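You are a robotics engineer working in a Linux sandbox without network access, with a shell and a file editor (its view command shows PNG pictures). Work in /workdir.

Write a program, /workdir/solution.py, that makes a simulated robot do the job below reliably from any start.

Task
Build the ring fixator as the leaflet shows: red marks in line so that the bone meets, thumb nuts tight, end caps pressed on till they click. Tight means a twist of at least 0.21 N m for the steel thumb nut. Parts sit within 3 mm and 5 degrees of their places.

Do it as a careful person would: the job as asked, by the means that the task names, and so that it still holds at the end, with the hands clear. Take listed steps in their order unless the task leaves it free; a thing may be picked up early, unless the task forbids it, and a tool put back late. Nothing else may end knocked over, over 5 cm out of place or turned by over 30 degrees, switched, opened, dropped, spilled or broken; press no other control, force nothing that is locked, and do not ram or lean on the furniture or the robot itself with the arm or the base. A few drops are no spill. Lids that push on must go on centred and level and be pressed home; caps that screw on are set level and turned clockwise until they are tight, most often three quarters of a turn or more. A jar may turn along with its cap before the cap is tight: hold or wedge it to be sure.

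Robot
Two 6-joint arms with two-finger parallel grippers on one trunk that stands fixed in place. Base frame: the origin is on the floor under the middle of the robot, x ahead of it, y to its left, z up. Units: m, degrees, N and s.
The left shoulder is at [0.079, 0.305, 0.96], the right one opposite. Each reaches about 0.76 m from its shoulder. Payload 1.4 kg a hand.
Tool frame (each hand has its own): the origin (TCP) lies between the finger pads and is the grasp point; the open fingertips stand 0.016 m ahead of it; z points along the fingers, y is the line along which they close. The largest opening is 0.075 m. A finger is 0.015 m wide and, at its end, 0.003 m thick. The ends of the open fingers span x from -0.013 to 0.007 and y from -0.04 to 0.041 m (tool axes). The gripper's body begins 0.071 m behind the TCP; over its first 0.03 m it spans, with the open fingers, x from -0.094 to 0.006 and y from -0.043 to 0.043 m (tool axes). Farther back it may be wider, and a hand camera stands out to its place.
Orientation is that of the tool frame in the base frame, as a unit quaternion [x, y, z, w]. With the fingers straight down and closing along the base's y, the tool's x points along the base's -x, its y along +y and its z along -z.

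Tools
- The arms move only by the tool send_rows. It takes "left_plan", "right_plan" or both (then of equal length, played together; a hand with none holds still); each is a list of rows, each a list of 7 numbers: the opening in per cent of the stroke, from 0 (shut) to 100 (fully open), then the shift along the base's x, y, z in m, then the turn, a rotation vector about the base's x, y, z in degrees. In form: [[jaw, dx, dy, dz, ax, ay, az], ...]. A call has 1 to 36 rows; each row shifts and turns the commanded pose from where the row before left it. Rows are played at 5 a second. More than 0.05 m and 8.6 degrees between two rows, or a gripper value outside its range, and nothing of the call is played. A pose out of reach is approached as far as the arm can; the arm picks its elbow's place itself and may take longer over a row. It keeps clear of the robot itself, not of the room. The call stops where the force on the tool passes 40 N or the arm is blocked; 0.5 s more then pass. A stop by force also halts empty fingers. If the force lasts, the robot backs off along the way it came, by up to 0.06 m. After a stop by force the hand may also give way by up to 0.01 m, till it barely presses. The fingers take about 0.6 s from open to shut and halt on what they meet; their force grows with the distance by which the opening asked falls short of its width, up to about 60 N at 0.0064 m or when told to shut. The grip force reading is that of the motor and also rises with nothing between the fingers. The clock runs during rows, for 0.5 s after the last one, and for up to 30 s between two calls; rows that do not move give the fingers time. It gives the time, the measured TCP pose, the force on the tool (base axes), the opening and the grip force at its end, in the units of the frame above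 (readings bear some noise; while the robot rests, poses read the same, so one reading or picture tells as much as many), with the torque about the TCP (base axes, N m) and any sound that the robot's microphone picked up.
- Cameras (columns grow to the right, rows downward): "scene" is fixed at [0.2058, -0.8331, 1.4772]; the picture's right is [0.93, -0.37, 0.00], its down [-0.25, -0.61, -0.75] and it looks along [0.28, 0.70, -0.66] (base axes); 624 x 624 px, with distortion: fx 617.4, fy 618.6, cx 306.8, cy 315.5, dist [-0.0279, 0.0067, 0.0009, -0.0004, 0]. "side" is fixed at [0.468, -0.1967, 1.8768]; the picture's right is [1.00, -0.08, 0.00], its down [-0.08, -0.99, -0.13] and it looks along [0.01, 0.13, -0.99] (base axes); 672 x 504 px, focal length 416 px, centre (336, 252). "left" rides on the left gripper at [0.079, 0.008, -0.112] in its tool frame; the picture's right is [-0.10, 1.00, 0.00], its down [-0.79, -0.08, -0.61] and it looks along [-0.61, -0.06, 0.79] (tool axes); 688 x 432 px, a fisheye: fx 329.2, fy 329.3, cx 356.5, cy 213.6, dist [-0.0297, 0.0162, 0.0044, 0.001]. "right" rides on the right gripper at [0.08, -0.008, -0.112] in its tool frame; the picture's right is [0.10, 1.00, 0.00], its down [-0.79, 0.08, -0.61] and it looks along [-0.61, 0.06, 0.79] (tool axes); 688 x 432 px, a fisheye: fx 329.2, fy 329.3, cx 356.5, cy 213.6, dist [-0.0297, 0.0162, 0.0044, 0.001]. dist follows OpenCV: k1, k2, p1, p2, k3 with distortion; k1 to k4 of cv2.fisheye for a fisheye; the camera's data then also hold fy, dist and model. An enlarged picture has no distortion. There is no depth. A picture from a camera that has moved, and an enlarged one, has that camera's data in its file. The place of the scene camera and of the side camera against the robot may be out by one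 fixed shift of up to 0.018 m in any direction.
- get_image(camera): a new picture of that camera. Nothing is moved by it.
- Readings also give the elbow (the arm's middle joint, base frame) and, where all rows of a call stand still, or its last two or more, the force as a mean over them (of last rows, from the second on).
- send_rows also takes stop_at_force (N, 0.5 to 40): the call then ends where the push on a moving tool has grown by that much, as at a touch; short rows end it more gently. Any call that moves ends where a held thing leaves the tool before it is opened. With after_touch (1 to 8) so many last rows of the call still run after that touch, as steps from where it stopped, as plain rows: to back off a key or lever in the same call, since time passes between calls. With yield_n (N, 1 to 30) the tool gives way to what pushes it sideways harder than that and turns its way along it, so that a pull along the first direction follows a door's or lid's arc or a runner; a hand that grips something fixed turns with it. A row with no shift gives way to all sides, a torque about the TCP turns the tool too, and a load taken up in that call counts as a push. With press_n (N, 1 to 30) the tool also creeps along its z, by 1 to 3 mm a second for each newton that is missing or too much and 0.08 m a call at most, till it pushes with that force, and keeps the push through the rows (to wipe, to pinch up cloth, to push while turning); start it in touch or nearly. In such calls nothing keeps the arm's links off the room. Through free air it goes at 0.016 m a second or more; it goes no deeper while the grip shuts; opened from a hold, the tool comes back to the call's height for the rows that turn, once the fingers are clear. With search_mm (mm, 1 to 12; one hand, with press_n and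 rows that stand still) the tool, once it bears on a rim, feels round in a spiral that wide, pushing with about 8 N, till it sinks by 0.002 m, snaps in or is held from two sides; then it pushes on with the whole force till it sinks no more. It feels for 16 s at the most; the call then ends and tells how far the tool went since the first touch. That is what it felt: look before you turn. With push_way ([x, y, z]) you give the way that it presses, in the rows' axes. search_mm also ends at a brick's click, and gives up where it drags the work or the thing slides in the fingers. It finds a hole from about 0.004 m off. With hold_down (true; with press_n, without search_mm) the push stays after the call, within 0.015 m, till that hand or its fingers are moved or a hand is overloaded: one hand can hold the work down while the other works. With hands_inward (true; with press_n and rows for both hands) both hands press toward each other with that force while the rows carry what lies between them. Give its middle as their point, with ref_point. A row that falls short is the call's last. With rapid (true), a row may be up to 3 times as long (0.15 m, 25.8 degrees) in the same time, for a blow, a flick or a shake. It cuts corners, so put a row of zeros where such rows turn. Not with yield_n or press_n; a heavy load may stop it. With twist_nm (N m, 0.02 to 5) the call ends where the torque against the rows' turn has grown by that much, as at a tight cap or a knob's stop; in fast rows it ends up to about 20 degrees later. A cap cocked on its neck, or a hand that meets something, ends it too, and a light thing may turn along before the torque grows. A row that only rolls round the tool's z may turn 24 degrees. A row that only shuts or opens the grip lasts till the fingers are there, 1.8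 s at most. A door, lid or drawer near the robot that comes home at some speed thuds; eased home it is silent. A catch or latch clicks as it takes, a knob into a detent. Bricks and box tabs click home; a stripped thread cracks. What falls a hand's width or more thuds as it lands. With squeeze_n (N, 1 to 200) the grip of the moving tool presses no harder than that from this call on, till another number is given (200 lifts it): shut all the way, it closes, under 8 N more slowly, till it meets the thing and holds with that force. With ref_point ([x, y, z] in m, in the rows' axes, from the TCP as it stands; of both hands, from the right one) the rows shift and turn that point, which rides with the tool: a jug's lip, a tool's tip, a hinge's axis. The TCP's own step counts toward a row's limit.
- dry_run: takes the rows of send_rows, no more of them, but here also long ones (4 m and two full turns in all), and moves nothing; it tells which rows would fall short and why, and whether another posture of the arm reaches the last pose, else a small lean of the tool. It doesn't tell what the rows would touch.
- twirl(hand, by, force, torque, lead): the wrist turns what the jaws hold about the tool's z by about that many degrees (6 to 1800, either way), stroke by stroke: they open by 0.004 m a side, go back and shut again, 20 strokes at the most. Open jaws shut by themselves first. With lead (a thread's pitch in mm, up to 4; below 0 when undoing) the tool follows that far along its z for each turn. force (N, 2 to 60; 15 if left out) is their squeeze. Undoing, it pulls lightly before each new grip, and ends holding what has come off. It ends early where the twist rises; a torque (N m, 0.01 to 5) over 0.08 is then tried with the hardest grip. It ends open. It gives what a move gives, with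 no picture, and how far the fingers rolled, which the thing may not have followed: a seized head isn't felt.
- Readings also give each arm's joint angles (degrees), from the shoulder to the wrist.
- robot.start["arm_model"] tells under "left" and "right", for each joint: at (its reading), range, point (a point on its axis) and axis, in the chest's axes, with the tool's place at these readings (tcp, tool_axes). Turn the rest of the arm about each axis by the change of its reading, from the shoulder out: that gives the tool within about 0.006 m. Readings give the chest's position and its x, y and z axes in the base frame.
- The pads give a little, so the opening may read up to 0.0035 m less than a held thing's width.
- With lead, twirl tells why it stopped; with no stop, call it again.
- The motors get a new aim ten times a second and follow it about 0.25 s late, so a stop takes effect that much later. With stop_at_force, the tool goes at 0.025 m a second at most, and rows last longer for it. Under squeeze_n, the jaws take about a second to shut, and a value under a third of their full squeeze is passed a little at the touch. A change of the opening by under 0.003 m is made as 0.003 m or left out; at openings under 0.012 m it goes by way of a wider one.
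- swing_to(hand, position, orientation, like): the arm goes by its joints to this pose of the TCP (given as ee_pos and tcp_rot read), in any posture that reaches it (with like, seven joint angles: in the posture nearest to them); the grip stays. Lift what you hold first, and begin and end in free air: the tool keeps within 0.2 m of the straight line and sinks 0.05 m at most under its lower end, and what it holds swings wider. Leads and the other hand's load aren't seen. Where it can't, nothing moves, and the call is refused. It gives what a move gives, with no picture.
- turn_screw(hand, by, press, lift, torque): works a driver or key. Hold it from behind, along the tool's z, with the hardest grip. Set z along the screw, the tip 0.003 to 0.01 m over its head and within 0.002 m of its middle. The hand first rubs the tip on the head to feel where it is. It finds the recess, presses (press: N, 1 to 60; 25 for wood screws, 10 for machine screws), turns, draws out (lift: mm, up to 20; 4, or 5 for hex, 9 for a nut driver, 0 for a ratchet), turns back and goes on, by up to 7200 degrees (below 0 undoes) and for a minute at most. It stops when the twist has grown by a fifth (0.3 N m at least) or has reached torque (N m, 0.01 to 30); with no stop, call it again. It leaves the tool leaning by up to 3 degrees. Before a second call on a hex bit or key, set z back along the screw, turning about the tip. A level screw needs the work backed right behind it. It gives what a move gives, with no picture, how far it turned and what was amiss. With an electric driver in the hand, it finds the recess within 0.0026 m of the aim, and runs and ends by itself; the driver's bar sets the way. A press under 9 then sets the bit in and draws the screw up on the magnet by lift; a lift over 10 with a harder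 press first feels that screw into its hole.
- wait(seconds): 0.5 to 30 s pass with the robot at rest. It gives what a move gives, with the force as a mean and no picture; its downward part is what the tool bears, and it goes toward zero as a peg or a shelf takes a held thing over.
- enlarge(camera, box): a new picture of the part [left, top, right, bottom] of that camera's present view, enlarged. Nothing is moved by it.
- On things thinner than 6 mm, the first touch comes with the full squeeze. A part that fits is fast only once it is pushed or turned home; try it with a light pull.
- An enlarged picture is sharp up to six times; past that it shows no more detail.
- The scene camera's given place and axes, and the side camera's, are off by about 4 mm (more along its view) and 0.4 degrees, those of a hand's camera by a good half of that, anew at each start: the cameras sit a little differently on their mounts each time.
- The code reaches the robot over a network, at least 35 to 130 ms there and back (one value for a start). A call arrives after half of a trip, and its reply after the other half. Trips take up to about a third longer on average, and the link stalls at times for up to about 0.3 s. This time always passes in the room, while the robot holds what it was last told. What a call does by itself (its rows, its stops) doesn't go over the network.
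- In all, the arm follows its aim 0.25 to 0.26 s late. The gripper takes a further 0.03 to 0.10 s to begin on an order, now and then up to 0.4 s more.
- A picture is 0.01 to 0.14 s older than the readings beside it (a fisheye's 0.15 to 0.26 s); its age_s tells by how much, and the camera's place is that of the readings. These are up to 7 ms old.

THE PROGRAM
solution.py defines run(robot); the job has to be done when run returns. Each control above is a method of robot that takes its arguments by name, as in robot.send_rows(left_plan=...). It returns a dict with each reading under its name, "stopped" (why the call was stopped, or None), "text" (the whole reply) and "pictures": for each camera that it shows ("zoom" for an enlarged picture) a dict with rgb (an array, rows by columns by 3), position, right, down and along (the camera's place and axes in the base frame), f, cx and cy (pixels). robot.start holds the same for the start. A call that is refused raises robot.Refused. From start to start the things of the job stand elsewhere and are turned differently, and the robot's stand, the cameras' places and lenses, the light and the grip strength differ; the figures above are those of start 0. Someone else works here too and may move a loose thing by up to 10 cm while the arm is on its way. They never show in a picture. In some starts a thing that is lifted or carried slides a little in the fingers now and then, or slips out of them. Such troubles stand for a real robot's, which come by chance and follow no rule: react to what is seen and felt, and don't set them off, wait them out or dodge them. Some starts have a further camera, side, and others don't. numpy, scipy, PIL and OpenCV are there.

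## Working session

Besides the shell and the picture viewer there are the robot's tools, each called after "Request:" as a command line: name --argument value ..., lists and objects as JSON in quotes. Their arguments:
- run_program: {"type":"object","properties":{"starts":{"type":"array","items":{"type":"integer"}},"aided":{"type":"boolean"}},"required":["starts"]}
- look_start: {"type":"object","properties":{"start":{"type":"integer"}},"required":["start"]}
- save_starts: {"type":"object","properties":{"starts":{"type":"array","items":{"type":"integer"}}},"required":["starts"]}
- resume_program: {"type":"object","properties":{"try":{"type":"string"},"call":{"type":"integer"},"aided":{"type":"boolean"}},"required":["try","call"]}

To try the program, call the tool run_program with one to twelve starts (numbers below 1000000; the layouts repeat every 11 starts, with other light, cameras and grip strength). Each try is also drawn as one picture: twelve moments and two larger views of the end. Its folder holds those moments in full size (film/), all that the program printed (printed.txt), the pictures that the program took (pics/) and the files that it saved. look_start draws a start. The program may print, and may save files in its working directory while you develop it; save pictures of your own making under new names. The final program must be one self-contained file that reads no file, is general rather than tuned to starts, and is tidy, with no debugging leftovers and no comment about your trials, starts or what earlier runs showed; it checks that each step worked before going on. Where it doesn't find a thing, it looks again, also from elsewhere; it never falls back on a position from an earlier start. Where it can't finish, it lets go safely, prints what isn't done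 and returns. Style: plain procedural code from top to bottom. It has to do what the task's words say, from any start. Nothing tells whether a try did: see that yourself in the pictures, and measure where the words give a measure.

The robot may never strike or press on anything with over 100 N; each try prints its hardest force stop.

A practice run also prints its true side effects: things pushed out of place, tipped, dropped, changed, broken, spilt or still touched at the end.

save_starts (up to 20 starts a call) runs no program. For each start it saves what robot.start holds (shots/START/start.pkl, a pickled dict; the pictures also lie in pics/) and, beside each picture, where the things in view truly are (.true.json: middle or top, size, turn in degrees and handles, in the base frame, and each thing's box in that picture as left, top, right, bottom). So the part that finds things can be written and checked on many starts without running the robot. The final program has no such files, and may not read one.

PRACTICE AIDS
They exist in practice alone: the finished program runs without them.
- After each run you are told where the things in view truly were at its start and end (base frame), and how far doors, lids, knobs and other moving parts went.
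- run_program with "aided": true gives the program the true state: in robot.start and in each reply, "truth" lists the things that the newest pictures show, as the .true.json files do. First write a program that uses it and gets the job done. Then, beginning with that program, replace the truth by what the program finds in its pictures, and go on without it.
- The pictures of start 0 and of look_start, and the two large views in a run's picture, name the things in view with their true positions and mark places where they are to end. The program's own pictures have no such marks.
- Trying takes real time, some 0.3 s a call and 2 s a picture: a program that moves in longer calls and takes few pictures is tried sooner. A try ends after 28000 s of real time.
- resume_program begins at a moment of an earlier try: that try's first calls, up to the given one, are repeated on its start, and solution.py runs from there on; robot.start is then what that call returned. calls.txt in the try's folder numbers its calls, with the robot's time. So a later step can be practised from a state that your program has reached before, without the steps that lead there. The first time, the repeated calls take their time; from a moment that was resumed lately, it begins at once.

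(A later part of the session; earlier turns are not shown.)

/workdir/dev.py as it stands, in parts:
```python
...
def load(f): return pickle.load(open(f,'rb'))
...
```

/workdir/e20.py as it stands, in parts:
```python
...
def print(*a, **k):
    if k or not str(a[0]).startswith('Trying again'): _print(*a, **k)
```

View /workdir/tmp/m.png

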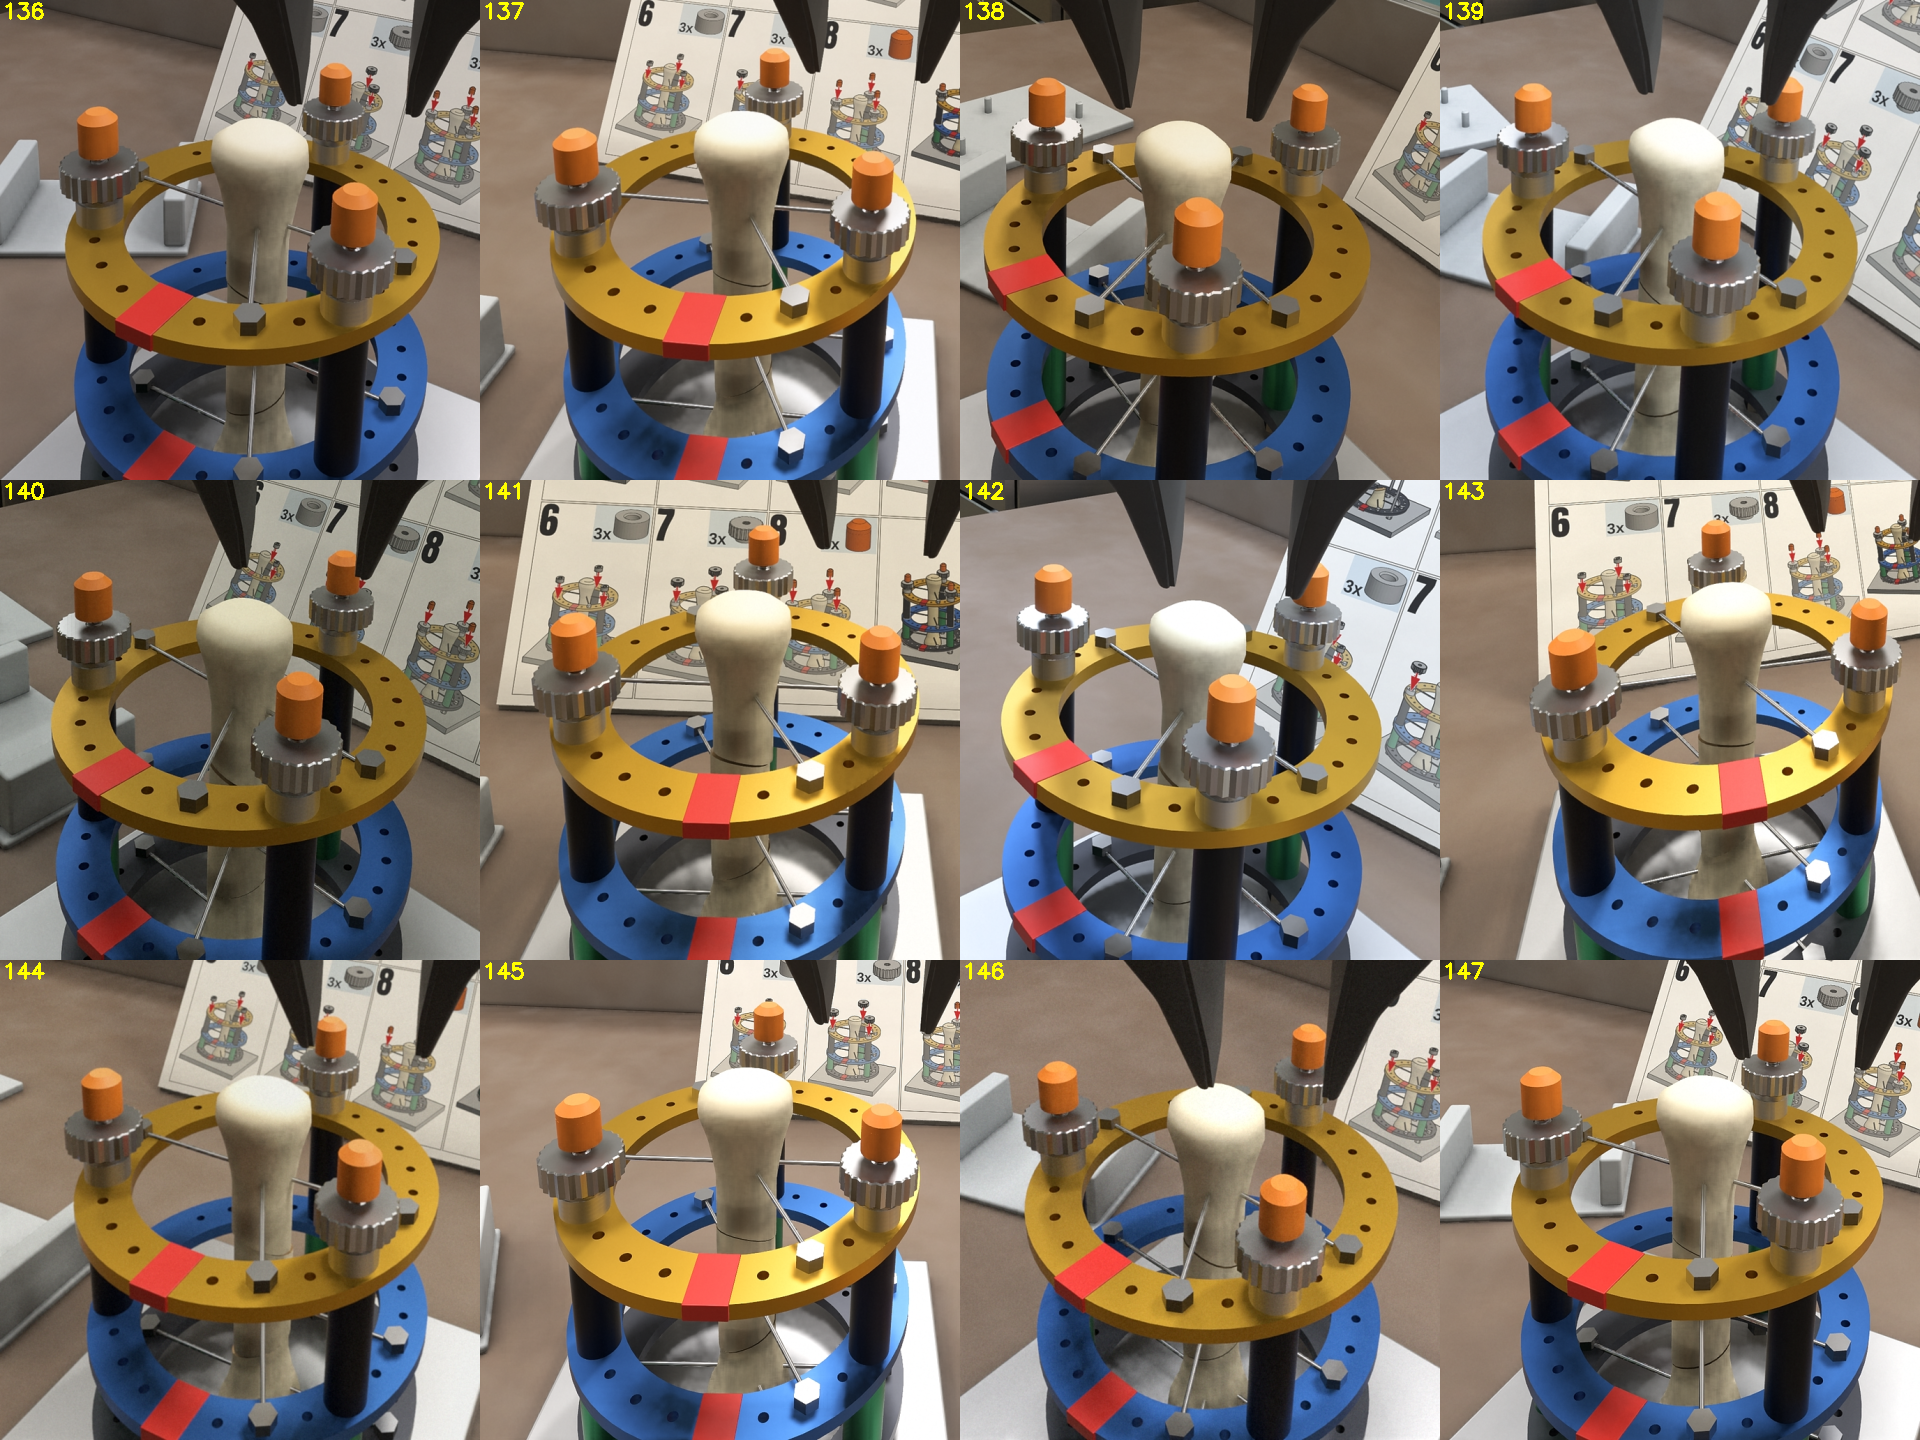

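```bash
cd /workdir && cat t103.py; python3 - <<'E'
import glob,json,os,numpy as np
for s in (137,141,144,145,146,147):
    r='runs/047_start%d'%s
    fs=sorted(glob.glob(r+'/pics/*.png'),key=lambda f:int(os.path.basename(f).split('_')[0]))
    out=[]
    for f in fs:
        n=int(os.path.basename(f).split('_')[0])
        if n<40: continue
        j=json.load(open(f[:-4]+'.json'))
        if j['f']<800 and j['along'][2]<-0.7: out.append(n)
    print(s,len(fs),out)
E
```

```text
from d import *
import sys
def pics(run): return sorted(glob.glob(run+'/pics/*.png'),key=lambda f:int(os.path.basename(f).split('_')[0]))
def rd(f):
    p={k:(np.array(v) if isinstance(v,list) else v) for k,v in json.load(open(f[:-4]+'.json')).items()}
    p['rgb']=np.array(Image.open(f).convert('RGB')); return p
if __name__=='__main__':
  ims=[]
  for run,P in (('runs/042_start124',[0.514,-0.347,0.753]),('runs/042_start135',[0.554,-0.222,0.752])):
    n=0
    for f in pics(run)[::-1]:
        p=rd(f); p['pose']=camera_pose(p); uv=project(p,np.array([P]))
        if inside(p,uv,120)[0] and n<6 and (n==0 or np.linalg.norm(p['position']-last)>0.05):
            u,v=uv[0].astype(int); h=int(p['f']*0.07/np.linalg.norm(p['position']-P)); last=p['position']
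            im=cv2.copyMakeBorder(p['rgb'],h,h,h,h,cv2.BORDER_CONSTANT)[v:v+2*h,u:u+2*h]; im=cv2.resize(im,(300,300),interpolation=cv2.INTER_CUBIC)
            cv2.putText(im,os.path.basename(f)[:-4],(2,14),0,0.5,(255,255,0)); ims.append(im); n+=1
  grid(ims,6)
137 212 [1139]
141 173 []
144 185 [422]
145 203 [323]
146 194 [404]
147 198 []
```

```bash
cd /workdir && cmp solution.py old/solution_v10.py && echo same && python3 -m py_compile solution.py && wc -l solution.py && grep -nE "open\(|truth|pickle|np\.load|imread|imwrite|\.save\(" solution.py; grep -niE "start [0-9]|trial|earlier run|debug|TODO" solution.py; ls runs | tail -15; for d in runs/047_start*; do echo "== $d"; cat $d/printed.txt | tail -8; done
```

```text
same
2013 solution.py
1083:            trial = dict(arm, errors=x[:25], slack=slack)
1084:            rows.append(untwist(inv(true_pose(trial, read)) @ base_of(x) @ inv(seen) @ inv(mount(trial))))
044_start134
045_start127
046_start130
047_start136
047_start137
047_start138
047_start139
047_start140
047_start141
047_start142
047_start143
047_start144
047_start145
047_start146
047_start147
== runs/047_start136
The fixator is built.
== runs/047_start137
Trying again: the fingers did not close on the collar.
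Trying again: the part has slipped out of the fingers.
The fixator is built.
== runs/047_start138
The fixator is built.
== runs/047_start139
The fixator is built.
== runs/047_start140
The fixator is built.
== runs/047_start141
Trying again: the thumb nut is not where it was.
The fixator is built.
== runs/047_start142
The fixator is built.
== runs/047_start143
The fixator is built.
== runs/047_start144
Trying again: the fingers did not close on the collar.
The fixator is built.
== runs/047_start145
Trying again: the part has slipped out of the fingers.
Trying again: the collar is not where it was.
The fixator is built.
== runs/047_start146
Trying again: the part has slipped out of the fingers.
The fixator is built.
== runs/047_start147
Trying again: the part has slipped out of the fingers.
The fixator is built.
```

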